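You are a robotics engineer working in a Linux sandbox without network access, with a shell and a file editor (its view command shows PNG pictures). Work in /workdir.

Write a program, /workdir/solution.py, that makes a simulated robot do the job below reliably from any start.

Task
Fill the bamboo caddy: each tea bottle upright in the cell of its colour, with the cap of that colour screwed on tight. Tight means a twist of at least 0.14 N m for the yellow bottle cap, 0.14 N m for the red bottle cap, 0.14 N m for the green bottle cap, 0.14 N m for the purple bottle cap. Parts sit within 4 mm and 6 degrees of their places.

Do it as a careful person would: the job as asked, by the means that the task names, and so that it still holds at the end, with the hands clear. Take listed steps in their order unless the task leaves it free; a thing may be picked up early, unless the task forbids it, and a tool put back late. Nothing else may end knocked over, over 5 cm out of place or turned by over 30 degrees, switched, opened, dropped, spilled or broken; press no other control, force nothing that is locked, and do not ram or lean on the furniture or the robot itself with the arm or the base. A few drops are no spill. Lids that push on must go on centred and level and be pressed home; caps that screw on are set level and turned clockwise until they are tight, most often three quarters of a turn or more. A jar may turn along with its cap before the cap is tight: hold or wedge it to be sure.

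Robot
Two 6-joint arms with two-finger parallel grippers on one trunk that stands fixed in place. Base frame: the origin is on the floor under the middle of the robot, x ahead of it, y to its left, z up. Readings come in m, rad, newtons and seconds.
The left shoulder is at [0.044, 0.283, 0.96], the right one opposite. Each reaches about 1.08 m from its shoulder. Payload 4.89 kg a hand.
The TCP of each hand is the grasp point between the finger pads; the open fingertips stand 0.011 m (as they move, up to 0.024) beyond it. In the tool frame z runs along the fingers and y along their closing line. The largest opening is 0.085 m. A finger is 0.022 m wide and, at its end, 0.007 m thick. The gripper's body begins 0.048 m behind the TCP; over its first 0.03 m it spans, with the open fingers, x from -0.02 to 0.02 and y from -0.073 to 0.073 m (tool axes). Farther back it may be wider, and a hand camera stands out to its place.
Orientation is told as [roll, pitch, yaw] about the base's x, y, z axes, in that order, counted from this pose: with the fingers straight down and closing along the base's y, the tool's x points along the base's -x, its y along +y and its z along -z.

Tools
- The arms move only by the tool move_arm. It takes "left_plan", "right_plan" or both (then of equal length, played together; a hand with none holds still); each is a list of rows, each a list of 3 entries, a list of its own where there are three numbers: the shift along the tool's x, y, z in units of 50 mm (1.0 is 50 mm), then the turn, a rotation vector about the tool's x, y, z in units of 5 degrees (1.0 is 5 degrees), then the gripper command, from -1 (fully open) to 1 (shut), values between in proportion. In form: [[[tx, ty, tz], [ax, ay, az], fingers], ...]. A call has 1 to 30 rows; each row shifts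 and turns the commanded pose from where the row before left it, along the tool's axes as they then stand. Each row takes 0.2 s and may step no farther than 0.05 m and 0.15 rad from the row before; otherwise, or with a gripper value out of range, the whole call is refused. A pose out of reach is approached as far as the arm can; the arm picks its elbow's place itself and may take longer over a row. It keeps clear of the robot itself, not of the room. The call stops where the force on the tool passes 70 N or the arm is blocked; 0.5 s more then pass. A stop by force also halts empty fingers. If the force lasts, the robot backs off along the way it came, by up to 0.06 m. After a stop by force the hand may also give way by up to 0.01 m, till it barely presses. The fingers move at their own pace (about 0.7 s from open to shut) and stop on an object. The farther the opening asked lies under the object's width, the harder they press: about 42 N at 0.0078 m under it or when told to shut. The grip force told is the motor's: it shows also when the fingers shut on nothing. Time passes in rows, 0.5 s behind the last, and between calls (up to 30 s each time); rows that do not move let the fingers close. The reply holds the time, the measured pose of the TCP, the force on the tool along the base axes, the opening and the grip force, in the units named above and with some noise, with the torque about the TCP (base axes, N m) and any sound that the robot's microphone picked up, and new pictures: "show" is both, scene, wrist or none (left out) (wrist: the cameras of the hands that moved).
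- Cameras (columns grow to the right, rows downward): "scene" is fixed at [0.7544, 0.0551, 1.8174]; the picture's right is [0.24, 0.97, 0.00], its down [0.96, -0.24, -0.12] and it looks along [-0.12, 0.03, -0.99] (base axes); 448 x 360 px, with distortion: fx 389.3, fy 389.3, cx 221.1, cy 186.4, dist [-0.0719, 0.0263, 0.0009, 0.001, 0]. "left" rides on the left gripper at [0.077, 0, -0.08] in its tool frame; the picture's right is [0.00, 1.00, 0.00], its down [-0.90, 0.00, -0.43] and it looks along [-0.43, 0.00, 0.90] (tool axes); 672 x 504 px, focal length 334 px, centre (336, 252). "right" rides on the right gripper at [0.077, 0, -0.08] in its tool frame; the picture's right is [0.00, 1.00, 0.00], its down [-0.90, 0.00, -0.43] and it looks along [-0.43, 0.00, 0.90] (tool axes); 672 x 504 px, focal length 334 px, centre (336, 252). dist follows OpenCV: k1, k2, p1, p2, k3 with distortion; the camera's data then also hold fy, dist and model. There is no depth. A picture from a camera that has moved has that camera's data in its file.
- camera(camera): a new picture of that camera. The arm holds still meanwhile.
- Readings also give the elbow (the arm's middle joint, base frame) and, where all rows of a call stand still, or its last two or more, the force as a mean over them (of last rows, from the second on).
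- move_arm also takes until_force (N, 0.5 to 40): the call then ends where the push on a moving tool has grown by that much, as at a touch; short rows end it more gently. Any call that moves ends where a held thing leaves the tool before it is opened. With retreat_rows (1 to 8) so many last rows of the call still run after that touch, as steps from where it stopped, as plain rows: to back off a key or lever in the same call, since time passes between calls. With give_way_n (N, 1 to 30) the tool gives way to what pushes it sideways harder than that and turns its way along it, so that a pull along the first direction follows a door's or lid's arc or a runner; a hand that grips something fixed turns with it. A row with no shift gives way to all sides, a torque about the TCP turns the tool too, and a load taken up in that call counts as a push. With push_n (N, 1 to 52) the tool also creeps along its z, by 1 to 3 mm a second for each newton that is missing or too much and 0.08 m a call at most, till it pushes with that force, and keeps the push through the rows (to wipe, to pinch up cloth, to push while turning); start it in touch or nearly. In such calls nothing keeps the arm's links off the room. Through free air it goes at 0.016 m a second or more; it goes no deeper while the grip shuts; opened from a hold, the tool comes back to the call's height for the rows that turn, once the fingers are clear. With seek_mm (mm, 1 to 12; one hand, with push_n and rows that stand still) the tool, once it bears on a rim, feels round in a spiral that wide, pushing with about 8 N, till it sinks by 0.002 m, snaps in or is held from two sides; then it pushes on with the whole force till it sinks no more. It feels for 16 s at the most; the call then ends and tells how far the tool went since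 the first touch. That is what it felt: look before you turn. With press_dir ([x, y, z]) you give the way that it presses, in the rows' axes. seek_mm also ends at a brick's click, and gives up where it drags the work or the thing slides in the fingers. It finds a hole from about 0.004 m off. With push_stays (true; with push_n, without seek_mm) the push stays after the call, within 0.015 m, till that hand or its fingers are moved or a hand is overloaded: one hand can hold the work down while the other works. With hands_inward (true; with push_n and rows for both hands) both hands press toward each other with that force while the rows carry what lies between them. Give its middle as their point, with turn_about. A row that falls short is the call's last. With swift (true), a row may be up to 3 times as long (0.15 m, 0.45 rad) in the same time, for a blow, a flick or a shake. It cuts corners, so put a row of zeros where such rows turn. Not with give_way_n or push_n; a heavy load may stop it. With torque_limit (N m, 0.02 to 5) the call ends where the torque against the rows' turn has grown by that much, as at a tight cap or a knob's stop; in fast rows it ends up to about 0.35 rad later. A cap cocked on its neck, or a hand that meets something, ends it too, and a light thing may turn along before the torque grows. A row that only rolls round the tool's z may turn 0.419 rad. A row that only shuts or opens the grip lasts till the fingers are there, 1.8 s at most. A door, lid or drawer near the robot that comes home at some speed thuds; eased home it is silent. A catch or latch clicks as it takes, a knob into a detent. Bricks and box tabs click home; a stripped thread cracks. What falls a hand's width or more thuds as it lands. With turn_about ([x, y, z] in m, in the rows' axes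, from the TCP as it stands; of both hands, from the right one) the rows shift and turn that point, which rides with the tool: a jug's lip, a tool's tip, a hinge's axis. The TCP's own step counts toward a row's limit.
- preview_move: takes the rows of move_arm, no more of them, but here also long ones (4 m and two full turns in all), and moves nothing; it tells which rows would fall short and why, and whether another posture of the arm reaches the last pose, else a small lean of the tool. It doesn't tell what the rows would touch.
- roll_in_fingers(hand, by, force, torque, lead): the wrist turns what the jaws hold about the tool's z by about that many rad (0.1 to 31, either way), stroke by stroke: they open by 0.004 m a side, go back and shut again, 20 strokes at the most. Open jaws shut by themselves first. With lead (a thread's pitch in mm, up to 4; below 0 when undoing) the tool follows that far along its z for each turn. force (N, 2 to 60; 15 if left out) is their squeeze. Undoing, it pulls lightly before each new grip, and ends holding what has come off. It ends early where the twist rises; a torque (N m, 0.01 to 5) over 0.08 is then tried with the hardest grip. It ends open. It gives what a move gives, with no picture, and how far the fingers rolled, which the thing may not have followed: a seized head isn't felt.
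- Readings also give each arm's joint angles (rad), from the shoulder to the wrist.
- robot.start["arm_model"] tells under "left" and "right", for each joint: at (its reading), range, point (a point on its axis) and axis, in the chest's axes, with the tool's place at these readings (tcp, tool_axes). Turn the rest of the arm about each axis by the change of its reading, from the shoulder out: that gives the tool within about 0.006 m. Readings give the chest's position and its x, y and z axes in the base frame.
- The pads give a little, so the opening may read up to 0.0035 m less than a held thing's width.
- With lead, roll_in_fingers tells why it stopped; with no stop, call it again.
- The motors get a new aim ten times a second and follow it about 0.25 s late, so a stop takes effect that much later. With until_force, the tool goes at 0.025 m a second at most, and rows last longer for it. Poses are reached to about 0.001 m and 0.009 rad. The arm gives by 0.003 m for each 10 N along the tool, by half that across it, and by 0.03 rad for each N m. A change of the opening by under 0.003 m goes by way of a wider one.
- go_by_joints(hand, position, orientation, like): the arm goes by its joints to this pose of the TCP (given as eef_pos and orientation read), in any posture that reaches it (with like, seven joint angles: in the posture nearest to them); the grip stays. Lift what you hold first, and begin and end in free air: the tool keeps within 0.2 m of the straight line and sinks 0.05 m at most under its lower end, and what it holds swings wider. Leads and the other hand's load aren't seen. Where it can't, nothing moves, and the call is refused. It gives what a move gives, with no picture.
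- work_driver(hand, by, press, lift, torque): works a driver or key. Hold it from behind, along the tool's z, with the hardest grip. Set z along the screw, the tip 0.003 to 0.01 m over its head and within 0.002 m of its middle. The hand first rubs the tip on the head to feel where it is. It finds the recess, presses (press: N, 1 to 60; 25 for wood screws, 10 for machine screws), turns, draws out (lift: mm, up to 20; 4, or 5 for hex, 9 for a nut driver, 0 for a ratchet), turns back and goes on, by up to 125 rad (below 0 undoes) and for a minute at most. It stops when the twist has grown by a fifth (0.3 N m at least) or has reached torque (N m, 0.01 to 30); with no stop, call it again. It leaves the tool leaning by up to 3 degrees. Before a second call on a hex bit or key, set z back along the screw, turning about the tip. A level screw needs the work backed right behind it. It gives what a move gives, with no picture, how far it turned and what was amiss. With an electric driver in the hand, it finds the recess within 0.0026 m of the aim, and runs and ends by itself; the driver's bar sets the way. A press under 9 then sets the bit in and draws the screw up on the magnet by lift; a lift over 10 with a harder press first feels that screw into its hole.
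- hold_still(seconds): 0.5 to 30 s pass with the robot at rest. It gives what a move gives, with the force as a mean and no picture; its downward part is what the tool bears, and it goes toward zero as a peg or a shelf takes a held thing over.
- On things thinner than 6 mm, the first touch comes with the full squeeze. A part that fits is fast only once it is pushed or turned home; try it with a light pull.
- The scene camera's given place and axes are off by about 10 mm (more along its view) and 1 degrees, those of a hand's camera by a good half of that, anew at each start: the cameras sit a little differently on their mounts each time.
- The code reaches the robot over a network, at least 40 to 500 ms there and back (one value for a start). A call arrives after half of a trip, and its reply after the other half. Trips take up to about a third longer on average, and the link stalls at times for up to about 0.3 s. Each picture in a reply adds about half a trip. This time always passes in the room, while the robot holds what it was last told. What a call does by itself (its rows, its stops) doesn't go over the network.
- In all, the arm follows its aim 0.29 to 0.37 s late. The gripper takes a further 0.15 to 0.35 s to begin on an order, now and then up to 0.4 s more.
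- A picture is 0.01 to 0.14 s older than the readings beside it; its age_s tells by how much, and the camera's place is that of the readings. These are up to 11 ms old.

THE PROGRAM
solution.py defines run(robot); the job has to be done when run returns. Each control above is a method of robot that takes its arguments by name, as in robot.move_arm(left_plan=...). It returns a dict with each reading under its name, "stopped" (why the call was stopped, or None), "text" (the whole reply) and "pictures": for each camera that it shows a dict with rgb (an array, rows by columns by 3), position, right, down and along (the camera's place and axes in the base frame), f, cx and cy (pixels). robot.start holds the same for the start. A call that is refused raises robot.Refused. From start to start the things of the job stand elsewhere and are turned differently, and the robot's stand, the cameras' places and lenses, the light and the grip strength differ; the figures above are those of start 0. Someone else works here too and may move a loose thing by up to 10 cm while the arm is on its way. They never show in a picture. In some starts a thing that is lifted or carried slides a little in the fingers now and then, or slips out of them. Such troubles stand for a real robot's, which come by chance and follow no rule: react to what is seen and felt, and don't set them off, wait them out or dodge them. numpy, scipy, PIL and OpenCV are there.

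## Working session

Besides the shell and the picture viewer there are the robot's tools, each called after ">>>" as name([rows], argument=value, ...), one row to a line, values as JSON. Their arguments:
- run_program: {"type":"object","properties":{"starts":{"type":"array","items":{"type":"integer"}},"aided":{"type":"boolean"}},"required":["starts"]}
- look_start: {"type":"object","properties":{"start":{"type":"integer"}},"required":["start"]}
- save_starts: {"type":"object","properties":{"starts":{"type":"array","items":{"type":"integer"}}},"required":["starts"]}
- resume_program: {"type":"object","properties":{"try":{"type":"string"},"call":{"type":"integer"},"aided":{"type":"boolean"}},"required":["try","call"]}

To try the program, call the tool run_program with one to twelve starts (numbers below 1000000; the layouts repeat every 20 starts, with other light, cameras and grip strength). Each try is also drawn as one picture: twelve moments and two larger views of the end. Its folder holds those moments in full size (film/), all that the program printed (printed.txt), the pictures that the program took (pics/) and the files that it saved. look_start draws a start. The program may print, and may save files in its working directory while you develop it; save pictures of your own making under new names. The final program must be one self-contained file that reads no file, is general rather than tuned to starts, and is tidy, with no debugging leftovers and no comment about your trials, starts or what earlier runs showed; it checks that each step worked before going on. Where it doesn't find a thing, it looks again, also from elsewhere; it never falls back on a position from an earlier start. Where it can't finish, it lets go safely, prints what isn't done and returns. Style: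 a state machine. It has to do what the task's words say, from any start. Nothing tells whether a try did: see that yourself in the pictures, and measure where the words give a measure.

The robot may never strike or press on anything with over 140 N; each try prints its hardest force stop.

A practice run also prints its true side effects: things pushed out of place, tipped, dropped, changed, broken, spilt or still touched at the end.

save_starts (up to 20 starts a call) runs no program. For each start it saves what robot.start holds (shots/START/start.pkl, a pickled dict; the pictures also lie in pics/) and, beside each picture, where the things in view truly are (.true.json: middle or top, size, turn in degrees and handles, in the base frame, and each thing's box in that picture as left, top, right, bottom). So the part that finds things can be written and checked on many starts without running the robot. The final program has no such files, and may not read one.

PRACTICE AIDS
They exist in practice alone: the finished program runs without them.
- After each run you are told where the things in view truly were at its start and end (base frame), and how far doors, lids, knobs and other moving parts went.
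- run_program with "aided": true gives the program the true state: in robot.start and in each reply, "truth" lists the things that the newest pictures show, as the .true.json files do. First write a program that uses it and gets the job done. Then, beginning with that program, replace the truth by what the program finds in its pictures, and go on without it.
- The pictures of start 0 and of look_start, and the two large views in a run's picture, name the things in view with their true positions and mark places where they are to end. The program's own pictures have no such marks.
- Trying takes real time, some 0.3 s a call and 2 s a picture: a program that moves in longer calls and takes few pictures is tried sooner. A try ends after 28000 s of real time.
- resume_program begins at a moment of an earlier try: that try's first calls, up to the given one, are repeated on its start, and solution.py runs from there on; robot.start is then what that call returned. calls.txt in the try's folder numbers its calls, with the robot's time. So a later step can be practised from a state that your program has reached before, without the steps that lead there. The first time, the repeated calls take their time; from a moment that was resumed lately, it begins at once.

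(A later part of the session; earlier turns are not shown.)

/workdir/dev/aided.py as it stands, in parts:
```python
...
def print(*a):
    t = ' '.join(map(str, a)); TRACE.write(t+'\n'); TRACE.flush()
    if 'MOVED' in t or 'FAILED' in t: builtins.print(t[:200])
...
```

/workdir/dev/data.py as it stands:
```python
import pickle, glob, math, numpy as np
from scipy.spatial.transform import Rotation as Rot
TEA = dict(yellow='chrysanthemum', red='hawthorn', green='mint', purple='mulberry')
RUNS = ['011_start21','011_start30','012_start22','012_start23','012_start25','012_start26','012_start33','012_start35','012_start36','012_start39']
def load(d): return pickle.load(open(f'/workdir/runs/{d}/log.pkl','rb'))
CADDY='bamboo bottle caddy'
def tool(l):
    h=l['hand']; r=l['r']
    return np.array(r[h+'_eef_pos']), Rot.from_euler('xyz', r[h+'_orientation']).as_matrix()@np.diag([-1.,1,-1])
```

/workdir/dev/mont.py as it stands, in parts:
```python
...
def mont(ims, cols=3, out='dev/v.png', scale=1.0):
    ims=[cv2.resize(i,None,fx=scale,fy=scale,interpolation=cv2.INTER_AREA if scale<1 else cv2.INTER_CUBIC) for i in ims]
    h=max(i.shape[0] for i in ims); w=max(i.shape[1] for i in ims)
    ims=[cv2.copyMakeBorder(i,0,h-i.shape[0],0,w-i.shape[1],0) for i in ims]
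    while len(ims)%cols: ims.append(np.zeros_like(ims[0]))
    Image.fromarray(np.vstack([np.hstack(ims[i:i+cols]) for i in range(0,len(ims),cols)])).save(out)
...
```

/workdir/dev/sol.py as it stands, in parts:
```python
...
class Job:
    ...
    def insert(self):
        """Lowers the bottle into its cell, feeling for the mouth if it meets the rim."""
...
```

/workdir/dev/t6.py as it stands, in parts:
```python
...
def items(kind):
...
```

```bash
cd /workdir; cat src/d_job.py
```

```text
# ---------------------------------------------------------------------------------------------- the job

RIM = TABLE + Caddy.HEIGHT
CELL_FLOOR = TABLE + Caddy.FLOOR
NECK_TOP = CELL_FLOOR + Bottle.HEIGHT
TIGHT_ENOUGH, TIGHT_AIM = 0.14, 0.21
TRIES_PER_PIECE, SETBACKS_IN_ALL = 6, 20
ON_TABLE = (0.01, 0.01, 0.0002, 0.0001, 0.0001, 0.05)
IN_CELL = (0.002, 0.002, 0.0005, 0.005, 0.005, 0.03)


class Job:
    """The state machine. Each state is a method that returns the next state.

    survey -> calibrate -> choose -> locate -> grasp -> deliver -> insert | seat -> screw -> choose ... inspect -> finish
    deliver goes by set_down to the other hand where that is needed; any setback leads to recover.
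    """

    def __init__(self, robot):
        self.robot = robot
        self.arms = [Arm(robot, 'left'), Arm(robot, 'right')]
        self.caddy = Caddy()
        self.bottles = {colour: Bottle(colour) for colour in COLOURS}
        self.caps = {colour: Cap(colour) for colour in COLOURS}
        self.pieces = [*self.bottles.values(), *self.caps.values()]
        self.scene = None
        self.bare = None
        self.piece = None
        self.setbacks = 0
        self.inspections = 0

    def run(self):
        state = self.survey
        while state:
            try:
                state = state()
            except (Setback, self.robot.Refused) as trouble:
                print(f'Setback in {state.__name__}: {trouble}')
                self.setbacks += 1
                if self.piece:
                    self.piece.failures += 1
                state = self.recover if self.setbacks < SETBACKS_IN_ALL + 3 else self.report

    # -- helpers

    def use(self, arm):
        """Makes this the working arm, with the other out of its way."""
        for other in self.arms:
            if other is not arm:
                self.arm = other
                other.park()
        self.arm = arm
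        return arm

    def overview(self):
        """The scene camera's picture with both arms out of the way."""
        self.use(self.arm).park()
        picture = self.robot.camera(camera='scene')['pictures']['scene']
        camera = Pose(np.array([picture['right'], picture['down'], picture['along']]).T, picture['position'])
        return View(picture, camera, np.zeros(6))

    def sweep(self):
        """Yields pictures of the whole work area from the hands' cameras."""
        for arm in self.arms:
            for x, y in ((0.68, 0.05), (0.85, 0.2), (0.68, 0.38)):
                target = np.array([x, y * arm.sign, TABLE])
                yield self.use(arm).look_from(arm.viewpoint(target, arm.azimuth(target), 0.42))

    def obstacles(self, piece):
        return [self.caddy] + [other for other in self.pieces if other is not piece and other.pose is not None]

    def across(self):
        """The heading across the caddy, away from the robot."""
        return wrap(self.caddy.pose.yaw + math.pi / 2, math.pi)

    def goal_stretch(self, arm, piece):
        height = 0.965 if isinstance(piece, Bottle) else 0.97
        return arm.stretch(at_height(self.caddy.cell(piece.colour).origin, height))

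    def can_deliver(self, arm, piece):
        return self.goal_stretch(arm, piece) <= max(EASY_STRETCH, min(self.goal_stretch(a, piece) for a in self.arms))

    def arm_for(self, piece):
        """The arm that reaches the piece and, if there is one, its place too."""
        over = piece.centre + 0.1 * UP
        return min(self.arms, key=lambda arm: (arm.stretch(over) > EASY_STRETCH or arm.sign * over[1] < -0.17,
                                               not self.can_deliver(arm, piece), arm.stretch(over)))

    def merit(self, arm, tool, opening, piece):
        """How good a tool pose is: room to the other things first, then little turn of the wrist."""
        twist = arm.twist(tool.origin, tool.axes)
        if twist > WRIST_RANGE or arm.stretch(tool.origin, tool.axes) > FULL_STRETCH:
            return -1.0
        return min(clearance(tool(hand_hull(opening)), self.obstacles(piece)), 0.008) - 0.0005 * twist

    def best_grasp(self, arm, piece):
        """(merit, tool pose, opening) of the best grasp from above."""
        if isinstance(piece, Bottle):
            options = [(piece.pose.yaw + k * math.pi / 2, piece.pose((0, 0, height)), opening, bonus) for k in range(4)
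                       for height, opening, bonus in ((0.089, 0.066, 0.002), (0.101, 0.062, 0.0))]
        else:
            options = [(k * math.pi / 12, piece.centre + 0.0175 * UP, 0.058, 0.0) for k in range(24)]
        grasps = [(Pose(tool_axes(yaw), point), opening, bonus) for yaw, point, opening, bonus in options]
        return max(((self.merit(arm, tool, opening, piece) + bonus, tool, opening) for tool, opening, bonus in grasps),
                   key=lambda grasp: grasp[0])

    def due(self):
        """The pieces that can be worked on now: bottles first, then the caps of the bottles that are home."""
        open_pieces = [p for p in self.pieces if not p.home and p.failures < TRIES_PER_PIECE]
        return ([p for p in open_pieces if isinstance(p, Bottle)]
                or [p for p in open_pieces if self.bottles[p.colour].home])

    def set_home(self, bottle, home):
        bottle.home = home
        self.caddy.filled = {colour for colour in COLOURS if self.bottles[colour].home}

    def see_in_cell(self, view, bottle):
        """Checks that the bottle stands in its cell, and notes exactly where."""
        cell = self.caddy.cell(bottle.colour)
        self.set_home(bottle, True)
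        score, pose = fit_piece(view, bottle, cell, IN_CELL)
        good = score > 0.45 and apart(pose.origin, cell.origin) < 0.004
        bottle.pose = pose if good else cell
        return good

    def travel_height(self):
        """The tool's height at which the load passes over the bottles."""
        return max(TRAVEL_HEIGHT, NECK_TOP + 0.018 + self.arm.grip.origin[2]) if self.arm.load else TRAVEL_HEIGHT

    def look_at_caddy(self, distance=0.26, swing=0.0, aside=0.0):
        arm, yaw = self.arm, self.across()
        target = self.caddy.pose(self.caddy.middle) + aside * heading(yaw + math.pi / 2)
        height = self.travel_height()
        return arm.look_from(arm.viewpoint(target, yaw + swing, distance, -0.15 * heading(yaw + math.pi / 2), height), height)

    def measure_caddy(self):
        """Measures the caddy anew; what stands in it goes along."""
        caddy = self.caddy
        for distance, swing in ((0.26, 0.0), (0.36, 0.0), (0.36, 0.8)):
            view = self.look_at_caddy(distance, swing)
            pose, (share,) = refine([view], caddy, caddy.pose, ON_TABLE)
            if share < 0.6:
                _, rough = find_caddy(view, caddy)
                if rough is not None:
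                    rough = upright(caddy.pose.yaw + wrap(rough.yaw - caddy.pose.yaw, math.pi), rough.origin)
                    pose, (share,) = refine([view], caddy, rough, ON_TABLE, (12, 8, 5, 3, 2))
            if share >= 0.6:
                for piece in self.pieces:
                    if piece.home:
                        piece.pose = pose @ caddy.pose.inverse() @ piece.pose
                caddy.pose = pose
                return view
        raise Setback('the caddy was not found')

    def let_go(self, height):
        """Opens the fingers, draws straight up and looks down."""
        arm, piece = self.arm, self.piece
        arm.load = None
        arm.move(opening=piece.WIDTH + 0.017)
        return arm.look(arm.above(min(arm.aim[2] + 0.06, 0.975)), arm.above(height), step=0.025)

    # -- states

    def survey(self):
        """Finds the rough layout."""
        self.scene = self.overview()
        for view in itertools.chain([self.scene], self.sweep()):
            score, pose = find_caddy(view, self.caddy)
            if score > 0.3:
                self.caddy.pose = pose
                break
        else:
            raise Setback('the caddy was not found')
        return self.calibrate

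    def calibrate(self):
        """Reads the cells' colours and fits a hand camera's mount to pictures of the caddy from several sides."""
        caddy = self.caddy
        arm = self.use(next(arm for arm in reversed(self.arms) if not arm.calibrated))
        views = [self.look_at_caddy(0.3)]
        caddy.order = None
        score, pose = find_caddy(views[0], caddy)
        if score < 0.25:
            raise Setback('the caddy is not where it seemed to be')
        pose, _ = refine(views, caddy, pose, (0.01, 0.01, 0.01, 0.005, 0.005, 0.05), (12, 8, 5, 3))
        (clarity, order), pose = max(((caddy.read_strips(views[0], p), p) for p in (pose, pose @ upright(math.pi, (0, 0, 0)))),
                                     key=lambda reading: reading[0][0])
        if clarity < 0.3:
            raise Setback("the cells' colours could not be read")
        caddy.order, caddy.pose = order, upright(pose.yaw, at_height(pose.origin, TABLE))
        for distance, swing, aside in ((0.24, -1.3, 0.0), (0.22, 0.0, -0.07), (0.22, 0.0, 0.07), (0.24, 1.3, 0.0)):
            views.append(self.look_at_caddy(distance, swing * arm.sign, aside * arm.sign))
        mount = np.zeros(6)
        pose, shares = refine(views, caddy, caddy.pose, ON_TABLE, (24, 16, 12, 8, 5, 3, 2, 2), mount=mount)
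        if min(shares) < 0.6:
            raise Setback('the pictures of the caddy do not agree')
        caddy.pose, arm.mount, arm.calibrated = pose, mount, True
        return self.take_stock if all(arm.calibrated for arm in self.arms) else self.calibrate

    def take_stock(self):
        """Aligns the scene camera on the caddy and finds the pieces and the bare table in its picture."""
        score, pose = find_caddy(self.scene, self.caddy)
        if score > 0.3 and apart(pose.origin, self.caddy.pose.origin) < 0.04:
            self.scene.set_mount(np.r_[at_height(self.caddy.pose.origin - pose.origin, 0) @ self.scene.nominal.axes, 0, 0, 0])
        self.bare = bare_table(self.scene, self.caddy)
        for piece in self.pieces:
            score, pose = find_piece(self.scene, piece, piece.RESTS)
            piece.pose = pose if score > 0.65 * piece.SURE else None
        return self.choose

    def choose(self):
        """Takes the piece that is easiest to grasp next."""
        due = self.due()
        if not due:
            self.piece = None
            return self.inspect
        known = [piece for piece in due if piece.pose is not None]
        if not known:
            self.piece = due[0]
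            return self.search
        self.piece = max(known, key=lambda p: self.best_grasp(self.arm_for(p), p)[0] - 0.003 * p.failures)
        return self.locate

    def search(self):
        """Looks all over for the piece, in whatever attitude: from above first, then with the hands' cameras."""
        piece = self.piece
        views = itertools.chain([self.overview()] if piece.failures % 2 == 0 else [], self.sweep())
        for view in views:
            score, pose = find_piece(view, piece, piece.RESTS + piece.FALLS)
            if score > 0.85 * piece.SURE:
                piece.pose = pose
                return self.locate
        raise Setback(f'the {piece.name} was not found')

    def locate(self):
        """Measures the piece and its neighbours from above."""
        piece = self.piece
        arm = self.use(self.arm_for(piece))
        for distance, swing in ((0.27, 0.0), (0.34, 0.9 * arm.sign)):
            view = arm.look_from(arm.viewpoint(piece.centre, arm.azimuth(piece.centre) + swing, distance), opening=0.066)
            for other in self.pieces:
                if other is not piece and not other.home and (other.pose is None or apart(other.centre, piece.centre) < 0.25):
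                    score, pose = find_piece(view, other, other.RESTS)
                    other.pose = pose if score > other.SURE else other.pose
            score, pose = find_piece(view, piece, piece.RESTS + piece.FALLS * (piece.failures > 0))
            if score > piece.SURE:
                moved, piece.pose = apart(pose(piece.middle), piece.centre), pose
                return self.grasp if moved < 0.05 and self.arm_for(piece) is arm else self.locate
        piece.pose = None
        raise Setback(f'the {piece.name} is not where it was')

    def grasp(self):
        """Checks the piece once more from close by, grips it and lifts it."""
        arm, piece = self.arm, self.piece
        merit, tool, opening = self.best_grasp(arm, piece)
        if merit < -0.004 or piece.pose.tilt > 0.35:
            raise Setback(f'the {piece.name} cannot be gripped where it is')
        over = at_height(tool.origin, piece.centre[2] + piece.HEIGHT / 2 + 0.035)
        view = arm.look(arm.drawn_in(at_height(over, max(over[2], 0.975))), arm.drawn_in(over), axes=tool.axes, opening=opening, step=0.03)
        score, pose = fit_piece(view, piece, piece.pose, (0.003, 0.003, 0.003, 0.06, 0.06, 0.05), (14, 8, 5, 3, 2))
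        if score < piece.SURE or apart(pose(piece.middle), piece.centre) > 0.006:
            score, pose = find_piece(view, piece, piece.RESTS)
            piece.pose = pose if score > piece.SURE else piece.pose
            raise Setback(f'the {piece.name} has moved')
        point = pose(piece.pose.inverse()(tool.origin)) if isinstance(piece, Bottle) else pose(piece.middle) + 0.0175 * UP
        tool = Pose(turn(wrap(pose.yaw - piece.pose.yaw, math.pi / 2) * isinstance(piece, Bottle) * UP) @ tool.axes, point)
        piece.pose = pose
        arm.settle(Pose(tool.axes, at_height(point, over[2])), 0.001)
        if arm.move(point, step=0.005, until_force=6):
            raise Setback(f'the hand met something on its way down to the {piece.name}')
        arm.move(opening=0.0)
        if abs(arm.reading('width') - piece.WIDTH) > 0.004:
            raise Setback(f'the fingers did not close on the {piece.name}')
        arm.load, arm.grip = piece, arm.pose.inverse() @ pose
        arm.grip.origin[1] -= arm.grip(piece.pose.inverse()(point))[1]
        view = arm.look(arm.above(arm.aim[2] + 0.02), arm.above(self.travel_height()), step=0.025)
        arm.measure_grip(view)
        return self.deliver

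    def deliver(self):
        arm, piece = self.arm, self.piece
        sound = abs(arm.reading('width') - piece.WIDTH) < 0.004 and (arm.pose @ arm.grip).tilt < 0.6
        if not sound or not self.can_deliver(arm, piece) or piece.failures >= TRIES_PER_PIECE:
            return self.set_down
        return self.insert if isinstance(piece, Bottle) else self.seat

    def set_down(self):
        """Puts the load on the bare table, where both hands reach it."""
        arm, piece = self.arm, self.piece
        places, room = self.bare
        rated = []
        for place, space in zip(places[room > 0.025], room[room > 0.025]):
            if apart(place, self.caddy.pose.origin) < 0.25:
                space = min(space, clearance((place + 0.012 * UP)[None], self.obstacles(piece)))
                beyond = max(a.stretch(at_height(place, 0.975)) for a in self.arms) - (EASY_STRETCH - 0.02)
                rated.append((min(space, 0.06) - 2 * max(beyond, 0) - 0.03 * abs(place[1]), place))
        options = [arm.tool_for(place, self.across() + k * math.pi / 4)
                   for _, place in sorted(rated, key=lambda r: -r[0])[:1] for k in range(8)]
        if not options:
            raise Setback('there is no free place on the table')
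        tool = max(options, key=lambda t: self.merit(arm, t, piece.WIDTH + 0.017, piece))
        place, height = tool(arm.grip.origin), self.travel_height()
        view = arm.look_from(Pose(tool.axes, arm.drawn_in(at_height(tool.origin, height), tool.axes)), height)
        gap = 0.012 if arm.measure_grip(view) else 0.04
        tool = arm.tool_for(place, arm.aim[3])
        arm.go(tool.origin + gap * UP, axes=tool.axes)
        if not arm.lower(tool.origin[2] - 0.008, 4, 0.003):
            room[np.hypot(*(places - place)[:, :2].T) < 0.04] = 0
            raise Setback('there is no table under the hand')
        piece.pose = upright((arm.pose @ arm.grip).yaw, at_height(arm.foot, TABLE))
        self.let_go(TRAVEL_HEIGHT)
        return self.locate if piece.failures < TRIES_PER_PIECE else self.choose

    def insert(self):
        """Lowers the bottle into its cell, feeling for the mouth if it meets the rim."""
        arm, bottle = self.arm, self.piece
        arm.measure_grip(self.measure_caddy())
        cell, inward = self.caddy.cell(bottle.colour), -heading(self.across())
        azimuth = arm.azimuth(cell.origin)
        yaw = azimuth + wrap(cell.yaw - azimuth, math.pi)
        yaw -= wrap(Pose(tool_axes(yaw) @ arm.grip.axes, (0, 0, 0)).yaw - cell.yaw, math.pi / 2)
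        foot = at_height(cell.origin, RIM + 0.008)
        tool = arm.tool_for(foot, yaw)
        high = arm.drawn_in(at_height(tool.origin, self.travel_height()), tool.axes, inward)
        view = arm.look(arm.above(high[2]), high, axes=tool.axes)
        arm.measure_grip(view)
        tool = arm.tool_for(foot, yaw)
        view = arm.look(at_height(high + (tool.origin - high) * (apart(high, tool.origin) < 0.006), tool.origin[2] + 0.004),
                        tool.origin, axes=tool.axes, step=0.025)
        arm.measure_grip(view)
        arm.settle(arm.tool_for(foot, yaw))
        bottom = arm.aim[2] - (arm.foot[2] - CELL_FLOOR) - 0.006
        touched = arm.lower(bottom, 6)
        if touched and arm.foot[2] > CELL_FLOOR + 0.006:
            arm.move(push_n=10, seek_mm=5, still=2)
            touched = arm.lower(min(bottom, arm.aim[2] - 0.003), 6)
        if not touched or abs(arm.foot[2] - CELL_FLOOR) > 0.006:
            raise Setback(f'the {bottle.name} did not go into its cell')
        view = self.let_go(1.03)
        if not self.see_in_cell(view, bottle) and not self.see_in_cell(self.measure_caddy(), bottle):
            self.set_home(bottle, False)
            raise Setback(f'the {bottle.name} does not stand in its cell')
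        return self.choose

    def seat(self):
        """Sets the cap level on its bottle's neck, feeling for it if it meets the lip."""
        arm, cap = self.arm, self.piece
        bottle = self.bottles[cap.colour]
        for attempt in range(2):
            if attempt:
                self.measure_caddy()
            yaw = arm.azimuth(bottle.centre) + 0.8
            view = arm.look_from(Pose(tool_axes(yaw), arm.drawn_in(at_height(bottle.centre, 1.02))))
            if self.see_in_cell(view, bottle):
                break
        else:
            self.set_home(bottle, False)
            raise Setback(f'the {bottle.name} is not in its cell')
        arm.measure_grip(view)
        foot = at_height(bottle.pose((0, 0, bottle.HEIGHT)), NECK_TOP + 0.006)
        askew = Pose(DOWN @ arm.grip.axes, (0, 0, 0)).tilt > 0.05
        tool = arm.tool_for(foot, yaw, askew)
        arm.measure_grip(arm.look(tool.origin + 0.003 * UP, axes=tool.axes, step=0.015))
        arm.settle(arm.tool_for(foot, yaw, askew))
        touched = arm.lower(arm.aim[2] - (arm.foot[2] - NECK_TOP) - 0.016, 4, 0.003)
        if touched and arm.foot[2] > NECK_TOP - 0.0055:
            arm.move(push_n=7, seek_mm=4, still=2)
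        if not touched or arm.foot[2] > NECK_TOP - 0.0055:
            raise Setback(f'the {cap.name} did not go onto the neck')
        cap.pose, arm.load = upright(0, arm.foot), None
        if askew or apart(arm.foot, arm.pose.origin) > 0.0015 or arm.grip.origin[2] > 0.029:
            arm.move(opening=0.056)
            centred = Pose(tool_axes(yaw), cap.centre + 0.0175 * UP)
            arm.go(centred.origin, axes=centred.axes, step=0.004)
            arm.settle(centred)
            arm.move(opening=0.0)
        return self.screw

    def regrip(self, yaw):
        """Opens the fingers round the cap, turns back to this yaw and grips again."""
        arm = self.arm
        arm.move(opening=0.056)
        arm.roll(arm.aim[3] - yaw, rise=0.0015)
        arm.move(opening=0.0)
        if abs(arm.reading('width') - Cap.WIDTH) > 0.004:
            raise Setback(f'the fingers did not close on the {self.piece.name}')

    def screw(self):
        """Turns the cap down stroke by stroke, and the last bit in small steps while reading the twist."""
        arm, cap = self.arm, self.piece
        azimuth = arm.azimuth(arm.aim[:3])
        turned, twists = 0.0, []
        for stroke in range(5):
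            if stroke:
                self.regrip(azimuth + WRIST_RANGE)
            start = arm.measured()[3]
            span = start - (azimuth - WRIST_RANGE)
            brisk = np.clip(9.0 - turned, 0, span)
            resisted = brisk > 0.1 and arm.roll(brisk, 0.35, push_n=5, torque_limit=0.08)
            if not resisted and span - brisk > 0.1:
                resisted = arm.roll(span - brisk, 0.13, push_n=5, torque_limit=0.08)
            twists = [0.0]
            while (resisted or arm.reading('moment')[2] > 0.1) and twists[-1] < TIGHT_AIM and len(twists) < 14 \
                    and arm.aim[3] > azimuth - WRIST_RANGE - 0.1:
                arm.roll(0.05, 0.025, still=3, push_n=5)
                twists.append(arm.reading('moment')[2])
            turned += start - arm.aim[3]
            if twists[-1] >= TIGHT_AIM or (len(twists) > 5 and np.mean(twists[-4:]) > TIGHT_ENOUGH + 0.02):
                break
        else:
            raise Setback(f'the {cap.name} does not get tight')
        view = self.let_go(1.02)
        if not self.see_on_bottle(view, cap):
            raise Setback(f'the {cap.name} does not sit on its bottle')
        cap.home = True
        return self.choose

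    def see_on_bottle(self, view, cap):
        """Checks that the cap sits on its bottle, and notes exactly where."""
        seat = self.bottles[cap.colour].pose @ upright(0, (0, 0, 0.114))
        score, pose = fit_piece(view, cap, seat, (0.002, 0.002, 0.003, 0.01, 0.01, 0.01))
        top = np.vstack([ring(radius, cap.HEIGHT, count=12) for radius in (0.005, 0.01, 0.015)])
        filled = sample(view.mask(cap.colour), view.project(seat(top)), 0).mean()
        cap.pose = pose if score > 0.4 else seat
        return filled > 0.6 and np.linalg.norm(cap.pose.origin - seat.origin) < 0.005

    def recover(self):
        """After a setback: lifts the hand clear, with its load if it still has one, and takes the work up again."""
        arm = self.arm
        arm.aim = arm.measured()
        if arm.load and not arm.holds:
            arm.load.pose = Pose(np.eye(3), at_height(arm.pose.origin, TABLE))
            arm.load = None
        if not arm.load:
            arm.move(opening=max(arm.opening, min(arm.reading('width') + 0.017, WIDEST)))
        arm.move(arm.above(min(arm.aim[2] + 0.06, self.travel_height())), arm.above(self.travel_height()), step=0.02)
        if arm.load:
            return self.deliver if self.setbacks < SETBACKS_IN_ALL else self.set_down
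        if self.setbacks >= SETBACKS_IN_ALL or (self.bare is None and self.setbacks > 4):
            return self.finish
        return self.survey if self.bare is None else self.choose

    def inspect(self):
        """Looks the caddy over, and takes up again what is not as it should be."""
        self.inspections += 1
        view = self.measure_caddy()
        for colour in COLOURS:
            bottle, cap = self.bottles[colour], self.caps[colour]
            if cap.home:
                cap.home = self.see_on_bottle(view, cap)
            elif bottle.home:
                self.set_home(bottle, self.see_in_cell(view, bottle))
        return self.choose if self.due() and self.inspections < 3 else self.finish

    def finish(self):
        self.use(self.arm).park()
        return self.report

    def report(self):
        left = [piece.name for piece in self.pieces if not piece.home]
        print('Not done: ' + ', '.join(left) if left else 'All four bottles stand in their cells with their caps tight.')


def run(robot):
    Job(robot).run()
```

```bash
cd /workdir; cat dev/devtail.py; cat dev/ctx.sh dev/mont.py; ls runs | tail -30; ls runs/013_start50; nproc; free -g
```

```text
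# ======== development harness (not part of the final program) ========
import pickle as _pk, traceback as _tb, time as _time
np.set_printoptions(precision=4, suppress=True, linewidth=220)
_TR = open('trace.txt', 'w'); _LOG = []; _T = {}
_TEA = dict(yellow='chrysanthemum', red='hawthorn', green='mint', purple='mulberry')
def _t(*a): _TR.write(' '.join(map(str, a)) + '\n'); _TR.flush()
def _nm(p): return _TEA[p.colour] + ' tea bottle' if isinstance(p, Bottle) else p.colour + ' bottle cap'
_JOB = [None, '']
class _Rob:
    def __init__(s, r): s.r = r; s.start = r.start; s.Refused = r.Refused
    def __getattr__(s, n):
        f = getattr(s.r, n)
        def g(**k):
            r = f(**k)
            for t in r.get('truth') or []: _T[t['name']] = t
            h = 'left' if 'left_plan' in k else 'right' if 'right_plan' in k else None
            if h:
                o = {a: b for a, b in k.items() if 'plan' not in a and b != 'none'}
                _t(f"{r['clock']:6.1f} {h[0]} n{len(k[h + '_plan'])}", o, r[h + '_eef_pos'], r[h + '_orientation'], 'F', r[h + '_contact_force'], 'M', r[h + '_moment'], 'w', r[h + '_width'], (r['stopped'] or '')[:90])
            for c, pc in (r.get('pictures') or {}).items():
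                j = _JOB[0]; a = j.arm
                _LOG.append(dict(hand=c, tag=_JOB[1], pic=pc, r={x: y for x, y in r.items() if x not in ('pictures', 'text', 'truth')}, all=dict(_T), held=a.load and _nm(a.load), piece=j.piece and _nm(j.piece),
                                 mount=a.mount.copy(), grip=a.grip and (a.grip.axes.copy(), a.grip.origin.copy()), caddy=j.caddy.pose and (j.caddy.pose.axes, j.caddy.pose.origin), filled=set(j.caddy.filled)))
                _t('      picture', len(_LOG) - 1)
            return r
        return g
def _err(p, pose):
    t = _T.get(_nm(p))
    if pose is None: return 'none'
    return f"at {pose(p.middle)} tilt {math.degrees(pose.tilt):.1f}" + (f" err {((pose(p.middle) - t['centre']) * 1000).round(1)} true tilt {t['tilt']}" if t else '')
def _wrap_state(n):
    f = getattr(Job, n)
    def g(self):
        _JOB[:] = self, n; _t('==', n, self.piece and self.piece.name, self.arm.side)
        try: return f(self)
        except Setback as e: _t('!! SETBACK', e); raise
    g.__name__ = n; setattr(Job, n, g)
for _n in 'survey calibrate take_stock choose search locate grasp deliver set_down insert seat screw unscrew recover inspect finish report turn_over fetch_caddy'.split():
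    if hasattr(Job, _n): _wrap_state(_n)
_refine, _fit, _find, _mg, _sob = refine, fit_piece, find_piece, Arm.measure_grip, Job.see_on_bottle
_deep = [0]
def refine(views, thing, *a, **k):
    pose, sh = _refine(views, thing, *a, **k)
    if isinstance(thing, Caddy):
        t = _T.get('bamboo bottle caddy'); _t('      caddy', pose.origin, round(math.degrees(pose.yaw), 2), np.round(sh, 2), t and (t['centre'], t['yaw']), k.get('mount'))
    return pose, sh
def fit_piece(view, p, *a, **k):
    s, pose = _fit(view, p, *a, **k)
    if not _deep[0]: _t('      fit', p.name, round(s, 2), _err(p, pose))
    return s, pose
def find_piece(view, p, *a, **k):
    _deep[0] += 1; s, pose = _find(view, p, *a, **k); _deep[0] -= 1
    _t('      find', p.name, round(float(s), 2), _err(p, pose)); return s, pose
def _mg2(self, view):
    ok = _mg(self, view); _t('      grip', ok, self.grip.origin, np.degrees(lean_of(DOWN @ self.grip.axes[:, 2])).round(1), _err(self.load, self.pose @ self.grip)); return ok
Arm.measure_grip = _mg2
def run(robot):
    j = Job(_Rob(robot)); _JOB[0] = j
    try: j.run()
    except Exception: print(_tb.format_exc()[-900:]); _t(_tb.format_exc())
    finally: _pk.dump(_LOG, open('log.pkl', 'wb'))
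#!/bin/bash
# usage: ctx.sh run pattern before after
grep -n -B${3:-6} -A${4:-12} -m${5:-9} "$2" /workdir/runs/$1/trace.txt | sed -e "s/'show': 'wrist'//; s/{} //; s/\[ */[/g; s/  */ /g" | cut -c1-${W:-200}
import sys, numpy as np, cv2
from PIL import Image
def mont(ims, cols=3, out='dev/v.png', scale=1.0):
    ims=[cv2.resize(i,None,fx=scale,fy=scale,interpolation=cv2.INTER_AREA if scale<1 else cv2.INTER_CUBIC) for i in ims]
    h=max(i.shape[0] for i in ims); w=max(i.shape[1] for i in ims)
    ims=[cv2.copyMakeBorder(i,0,h-i.shape[0],0,w-i.shape[1],0) for i in ims]
    while len(ims)%cols: ims.append(np.zeros_like(ims[0]))
    Image.fromarray(np.vstack([np.hstack(ims[i:i+cols]) for i in range(0,len(ims),cols)])).save(out)
if __name__=='__main__':
    mont([np.array(Image.open(f).convert('RGB')) for f in sys.argv[3:]],int(sys.argv[1]),scale=float(sys.argv[2]))
002_start1
003_start0
004_start0
005_start0
006_start0
007_start0
008_start0
009_start0
010_start0
011_start21
011_start30
012_start22
012_start23
012_start25
012_start26
012_start33
012_start35
012_start36
012_start39
013_start41
013_start50
013_start55
013_start59
calls.txt
film
film.png
log.pkl
pics
printed.txt
solution.py
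trace.txt
2
               total        used        free      shared  buff/cache   available
Mem:               3           0           3           0           0           3
Swap:              0           0           0
```

```bash
cd /workdir; grep -n "SETBACK\|^==" runs/013_start50/trace.txt | tail -70; cat runs/013_start50/printed.txt
```

```text
183:== locate purple bottle left
189:== grasp purple bottle right
199:== deliver purple bottle right
200:== insert purple bottle right
216:== choose purple bottle right
217:== locate red bottle right
222:== grasp red bottle left
231:== deliver red bottle left
232:== set_down red bottle left
241:== locate red bottle left
247:== grasp red bottle right
257:== deliver red bottle right
258:== insert red bottle right
274:== choose red bottle right
275:== locate red cap right
282:== grasp red cap right
293:== deliver red cap right
294:== seat red cap right
305:== screw red cap right
340:== choose red cap right
341:== locate purple cap right
347:== grasp purple cap right
356:== deliver purple cap right
357:== seat purple cap right
366:== screw purple cap right
386:== choose purple cap right
387:== locate yellow cap right
392:== grasp yellow cap right
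402:== deliver yellow cap right
403:== set_down yellow cap right
412:== locate yellow cap right
417:== grasp yellow cap left
427:== deliver yellow cap left
428:== seat yellow cap left
437:== screw yellow cap left
456:== choose yellow cap left
457:== locate green cap left
462:== grasp green cap right
471:!! SETBACK the green cap slipped out
472:== recover green cap right
475:== choose green cap right
476:== locate green cap right
480:== locate green cap right
484:== grasp green cap right
494:== deliver green cap right
495:== seat green cap right
505:!! SETBACK the green cap did not go onto the neck
506:== recover green cap right
508:== deliver green cap right
509:== seat green cap right
521:!! SETBACK the green cap did not go onto the neck
522:== recover green cap right
524:== deliver green cap right
525:== seat green cap right
536:!! SETBACK the green cap did not go onto the neck
537:== recover green cap right
539:== deliver green cap right
540:== seat green cap right
550:!! SETBACK the green cap did not go onto the neck
551:== recover green cap right
553:== deliver green cap right
554:== seat green cap right
565:!! SETBACK the green cap did not go onto the neck
566:== recover green cap right
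568:== deliver green cap right
569:== set_down green cap right
578:== choose green cap right
579:== inspect None right
587:== finish None right
589:== report None right
Setback in grasp: the red bottle slipped out
Setback in grasp: the green cap slipped out
Setback in seat: the green cap did not go onto the neck
Setback in seat: the green cap did not go onto the neck
Setback in seat: the green cap did not go onto the neck
Setback in seat: the green cap did not go onto the neck
Setback in seat: the green cap did not go onto the neck
Not done: green cap
```

```bash
cd /workdir; sed -n 455,506p runs/013_start50/trace.txt | sed -e "s/'show': 'wrist'//; s/{} //; s/\[ */[/g; s/  */ /g" | cut -c1-220; python -c "
import pickle,sys
sys.path.insert(0,'dev')
from mont import mont
L=pickle.load(open('runs/013_start50/log.pkl','rb'))
mont([L[i]['pic']['rgb'] for i in (81,82,83,84,85,86)],3,scale=0.8)
"
```

```text
 fit yellow cap 0.67 at [0.8409 0.0546 0.9334] tilt 0.0 err [-0.1 -0.4 0.4] true tilt 0
== choose yellow cap left
== locate green cap left
 571.6 l n17 [0.4519, 0.423, 1.1291] [0.0, 0.002, -0.01] F [0.1, -0.5, 0.0] M [0.01, 0.01, -0.01] w 0.0574 
 576.0 r n15 [0.8187, -0.2406, 1.0014] [-0.002, 0.004, 0.054] F [0.1, 0.7, 0.7] M [-0.01, 0.0, 0.02] w 0.0661 
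 picture 80
 find green cap 1.0 at [0.7902 -0.2429 0.8158] tilt 0.3 err [0.2 0.1 -1.2] true tilt 0
== grasp green cap right
 578.9 r n9 [0.7905, -0.2432, 0.8601] [0.0, 0.003, 0.264] F [0.7, -0.6, 0.2] M [0.03, 0.0, -0.06] w 0.0584 
 picture 81
 fit green cap 1.0 at [0.789 -0.2426 0.8177] tilt 0.3 err [-1. 0.4 0.7] true tilt 0
 580.2 r n1 [0.7899, -0.2427, 0.8601] [0.0, 0.003, 0.264] F [0.3, 0.1, 0.3] M [-0.02, 0.01, -0.01] w 0.0584 
 582.0 r n5 {'until_force': 6} [0.7888, -0.2427, 0.835] [0.0, 0.003, 0.264] F [0.8, 0.4, 0.5] M [-0.01, 0.0, 0.0] w 0.0584 
 584.2 r n1 [0.7888, -0.2427, 0.8351] [0.0, 0.003, 0.264] F [-0.2, 0.6, 0.2] M [0.03, -0.01, -0.01] w 0.0409 
 586.6 r n10 [0.7889, -0.2434, 0.9823] [-0.002, -0.002, 0.264] F [-1.0, 1.0, -0.1] M [-0.05, 0.02, 0.01] w 0.0 stopped in row 9 (right hand): the held thing left the tool; the commanded pose is now the
 picture 82
!! SETBACK the green cap slipped out
== recover green cap right
 588.1 r n1 [0.7886, -0.2433, 0.9824] [-0.002, -0.002, 0.264] F [-0.3, -0.1, 0.8] M [-0.01, -0.04, -0.01] w 0.0167 
 589.4 r n2 [0.7884, -0.243, 0.9893] [-0.002, -0.002, 0.264] F [0.0, 0.5, 0.8] M [-0.03, 0.0, 0.02] w 0.0167 
== choose green cap right
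== locate green cap right
 592.3 r n6 [0.8166, -0.2419, 0.9953] [-0.002, 0.0, 0.061] F [-0.1, -0.2, -0.3] M [-0.01, -0.01, 0.0] w 0.0665 
 picture 83
 find green cap 0.92 at [0.7529 -0.1693 0.8141] tilt 0.6 err [-0.1 -1.3 5.1] true tilt 180
== locate green cap right
 595.1 r n7 [0.7792, -0.1648, 1.001] [-0.005, -0.002, 0.164] F [0.2, 0.1, 1.1] M [0.04, 0.0, -0.01] w 0.0665 
 picture 84
 find green cap 1.0 at [0.7526 -0.1683 0.8148] tilt 1.2 err [-0.4 -0.3 5.8] true tilt 180
== grasp green cap right
 598.3 r n9 [0.7532, -0.1678, 0.859] [0.005, 0.0, 0.26] F [-0.5, -0.1, -0.6] M [0.02, -0.02, 0.02] w 0.0583 
 picture 85
 fit green cap 0.94 at [0.7514 -0.1682 0.8121] tilt 0.7 err [-1.6 -0.2 3.1] true tilt 180
 599.5 r n1 [0.7518, -0.1682, 0.8593] [0.005, 0.0, 0.26] F [0.5, -0.5, -0.3] M [-0.04, 0.01, 0.02] w 0.0583 
 601.5 r n6 {'until_force': 6} [0.7516, -0.1677, 0.8288] [0.005, 0.002, 0.26] F [-0.2, 0.6, 0.0] M [-0.04, -0.03, -0.01] w 0.0583 
 603.7 r n1 [0.7517, -0.1677, 0.8289] [0.003, 0.0, 0.26] F [0.1, -0.2, -0.6] M [0.01, -0.01, 0.0] w 0.0398 
 606.6 r n10 [0.7507, -0.1676, 0.9902] [0.003, 0.0, 0.26] F [0.2, 0.2, -0.7] M [0.02, -0.03, 0.0] w 0.0398 
 picture 86
 grip True [0. 0.0001 0.0271] [0. -0.7 0. ] at [0.7505 -0.1675 0.9721] tilt 0.7 err [-1.5 -0.5 2.1] true tilt 180
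== deliver green cap right
== seat green cap right
 609.6 r n10 [0.8424, -0.0815, 1.0203] [0.002, 0.002, 1.05] F [-0.2, -0.3, 0.1] M [0.01, -0.01, 0.02] w 0.0398 
 picture 87
 fit green bottle 0.66 at [0.8435 -0.0816 0.8739] tilt 0.0 err [0.5 -0.6 -0.1] true tilt 0
 grip True [0.0003 0.0001 0.0271] [-0.3 1.2 0. ] at [0.8422 -0.0815 1.0022] tilt 1.3 err [-0.8 -0.5 2.2] true tilt 180
 611.7 r n5 [0.8435, -0.0812, 0.9749] [-0.005, -0.003, 1.051] F [-0.3, 1.2, 0.3] M [-0.01, 0.0, -0.03] w 0.0398 
 picture 88
 grip True [0.0002 0.0001 0.0271] [-0.3 0.7 0. ] at [0.8434 -0.0812 0.9568] tilt 0.8 err [-0.6 -1.2 1.8] true tilt 180
 613.7 r n9 {'until_force': 4} [0.844, -0.0807, 0.967] [-0.005, -0.003, 1.051] F [0.9, -0.3, 0.8] M [-0.01, 0.02, -0.01] w 0.0398 stopped in row 5 (right hand): the force on the tool changed by as much as was asked; the 
 631.1 r n3 {'push_n': 7, 'seek_mm': 4} [0.8417, -0.0777, 0.9673] [-0.005, 0.003, 1.051] F [-1.7, -2.3, 9.2] M [-0.14, 0.11, -0.02] w 0.0398 
!! SETBACK the green cap did not go onto the neck
== recover green cap right
```

View /workdir/dev/v.png

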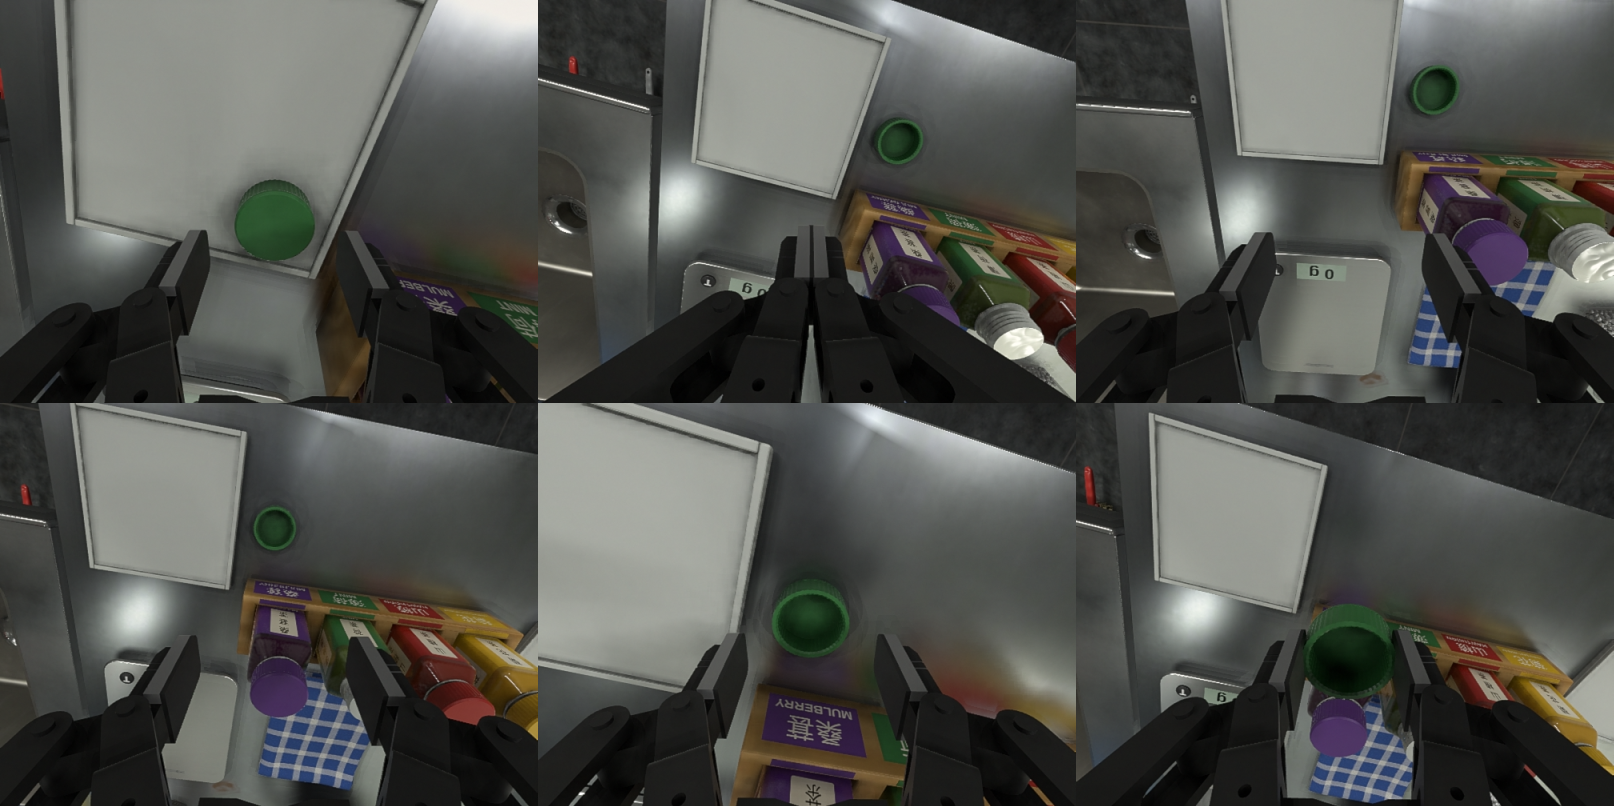

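```bash
cd /workdir; python -c "
import pickle,numpy as np
s=pickle.load(open('shots/0/start.pkl','rb'))
m=s['arm_model']['right']
for k,v in m.items(): print(k, v)
L=pickle.load(open('runs/013_start50/log.pkl','rb'))
print(L[84]['all']['green bottle cap']); print(L[84]['all']['mint tea bottle']); print(list(L[84]['all']))
"; cat dev/u1.py | head -40; cat dev/u3.py; python dev/mont.py 2 1.7 shots/10/pics/*scene.png shots/3/pics/*scene.png
```

```text
at [0.27821, 0.11275, 0.0, 1.42017, 1.53292, 1.5708, 0.27821]
range [[-2.96706, 2.96706], [-1.65806, 1.95477], [0.0, 0.0], [0.03491, 2.86234], [-1.15192, 4.76475], [-2.96706, 2.96706], [-3.05433, 3.05433]]
point [[0.06, -0.42, 0.0], [0.0221, -0.2873, 0.0], [0.0221, -0.2873, 0.0], [0.1041, -0.4001, 0.4223], [0.4807, -0.2926, 0.4372], [0.4459, -0.1705, 0.4372], [0.542, -0.143, 0.3372]]
axis [[0.0, 0.0, 1.0], [-0.2746, 0.9616, 0.0], [0.0, 0.0, 0.0], [-0.2746, 0.9616, 0.0], [0.2746, -0.9616, 0.0], [-0.9616, -0.2746, 0.0], [0.0, 0.0, -1.0]]
slides [False, False, False, False, False, False, False]
tcp [0.542, -0.143, 0.1951]
tool_axes [[-1.0, 0.0, 0.0], [0.0, 1.0, 0.0], [0.0, 0.0, -1.0]]
{'name': 'green bottle cap', 'centre': [0.753, -0.168, 0.809], 'size': [0.041, 0.041, 0.018], 'yaw': 162.0, 'tilt': 180, 'foot_top_z': [0.8, 0.817]}
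{'name': 'mint tea bottle', 'centre': [0.843, -0.081, 0.874], 'size': [0.048, 0.048, 0.128], 'yaw': 91.0, 'tilt': 0, 'foot_top_z': [0.81, 0.938]}
['bamboo bottle caddy', 'chrysanthemum tea bottle', 'hawthorn tea bottle', 'mint tea bottle', 'mulberry tea bottle', 'yellow bottle cap', 'red bottle cap', 'green bottle cap', 'purple bottle cap', 'dish cloth', 'cap board', 'rock sugar tub', 'bottle board', 'kitchen scale tare button', 'kitchen scale', 'kettle switch', 'tea cup']
import sys,time; sys.path.insert(0,'dev')
from data import *
from sol import *
np.set_printoptions(precision=2,suppress=True,linewidth=200)
CAM=Pose(np.array([[0,1,0],[-0.9025,0,-0.4307],[-0.4307,0,0.9025]]).T,[0.077,0,-0.08])
M=pickle.load(open('dev/mounts.pkl','rb'))
def V(d,l):
    if l['hand']=='scene': return SV(l['pic'])
    p,R=tool(l); return View(l['pic'],Pose(R,p)@CAM,M[d,l['hand']][4:])
def SV(pc): return View(pc,Pose(np.array([pc['right'],pc['down'],pc['along']]).T,pc['position']),np.zeros(6))
def name(p): return TEA[p.colour]+' tea bottle' if isinstance(p,Bottle) else p.colour+' bottle cap'
if __name__=='__main__':
  for d in RUNS:
    L=load(d); l=L[0]; v=V(d,l); t0=time.time(); s,p=find_caddy(v,Caddy()); t=l['all'][CADDY]; off=p.origin[:2]-t['centre'][:2]
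    o=f"{d[4:]} caddy {s:.2f} {off*1000} {math.degrees(wrap(p.yaw-math.radians(t['yaw']),math.pi)):.0f} |"
    for K in (Bottle,Cap):
        for c in COLOURS:
            pc=K(c); s,p=find_piece(v,pc,K.RESTS); o+=f" {s:.2f}/{apart(p(pc.middle)[:2]-off,l['all'][name(pc)]['centre'])*1000 if p else -1:.0f}"
        o+=' |'
    print(o,round(time.time()-t0,1))
from u1 import *
import collections
K={'b':Bottle,'c':Cap}[sys.argv[1]]
good=collections.defaultdict(list); false=[]
for d in RUNS:
    L=load(d)
    for i,l in enumerate(L):
        if l['tag'] not in ('see','hover','calib','relayed'): continue
        v=V(d,l); nxt=next((m['held'] for m in L[i:] if m['tag']=='lifted'),None)
        for c in COLOURS:
            pc=K(c); t=l['all'][name(pc)]; T=np.array(t['centre'])
            if T[2]>(0.8 + pc.HEIGHT/2+0.015) or (K is Bottle and apart(T,l['all'][CADDY]['centre'])<0.11 and abs(T[2]-0.874)<0.001): continue
            s,p=find_piece(v,pc,K.RESTS); e=apart(p(pc.middle),T) if p else 1
            vis=v.shows(T+[0,0,pc.HEIGHT/3],0.02); tgt=nxt==name(pc) and l['tag'] in('see','hover')
            if e<0.01:
                ye=math.degrees(wrap(p.yaw-math.radians(t['yaw']),math.pi/2)) if K is Bottle else 0
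                good[l['tag'],tgt,c].append((s,e*1000,abs(ye),abs(math.degrees(p.tilt)-t['tilt']),abs(p(pc.middle)[2]-T[2])*1000))
            else:
                if tgt: print('MISS',d,i,l['tag'],c,round(s,2),round(e*1000),vis)
                if s>0.3: false.append((round(float(s),2),d[4:],i,c,round(e*1000),vis))
for k,a in sorted(good.items()):
    a=np.array(a); g=a[a[:,0]>0.5]; print(k,len(a),'score',np.percentile(a[:,0],[0,10,50]),'err>0.5: med',np.median(g[:,1:],0),'max',g[:,1:].max(0))
print(len(false),sorted(false)[::-1][:25])
```

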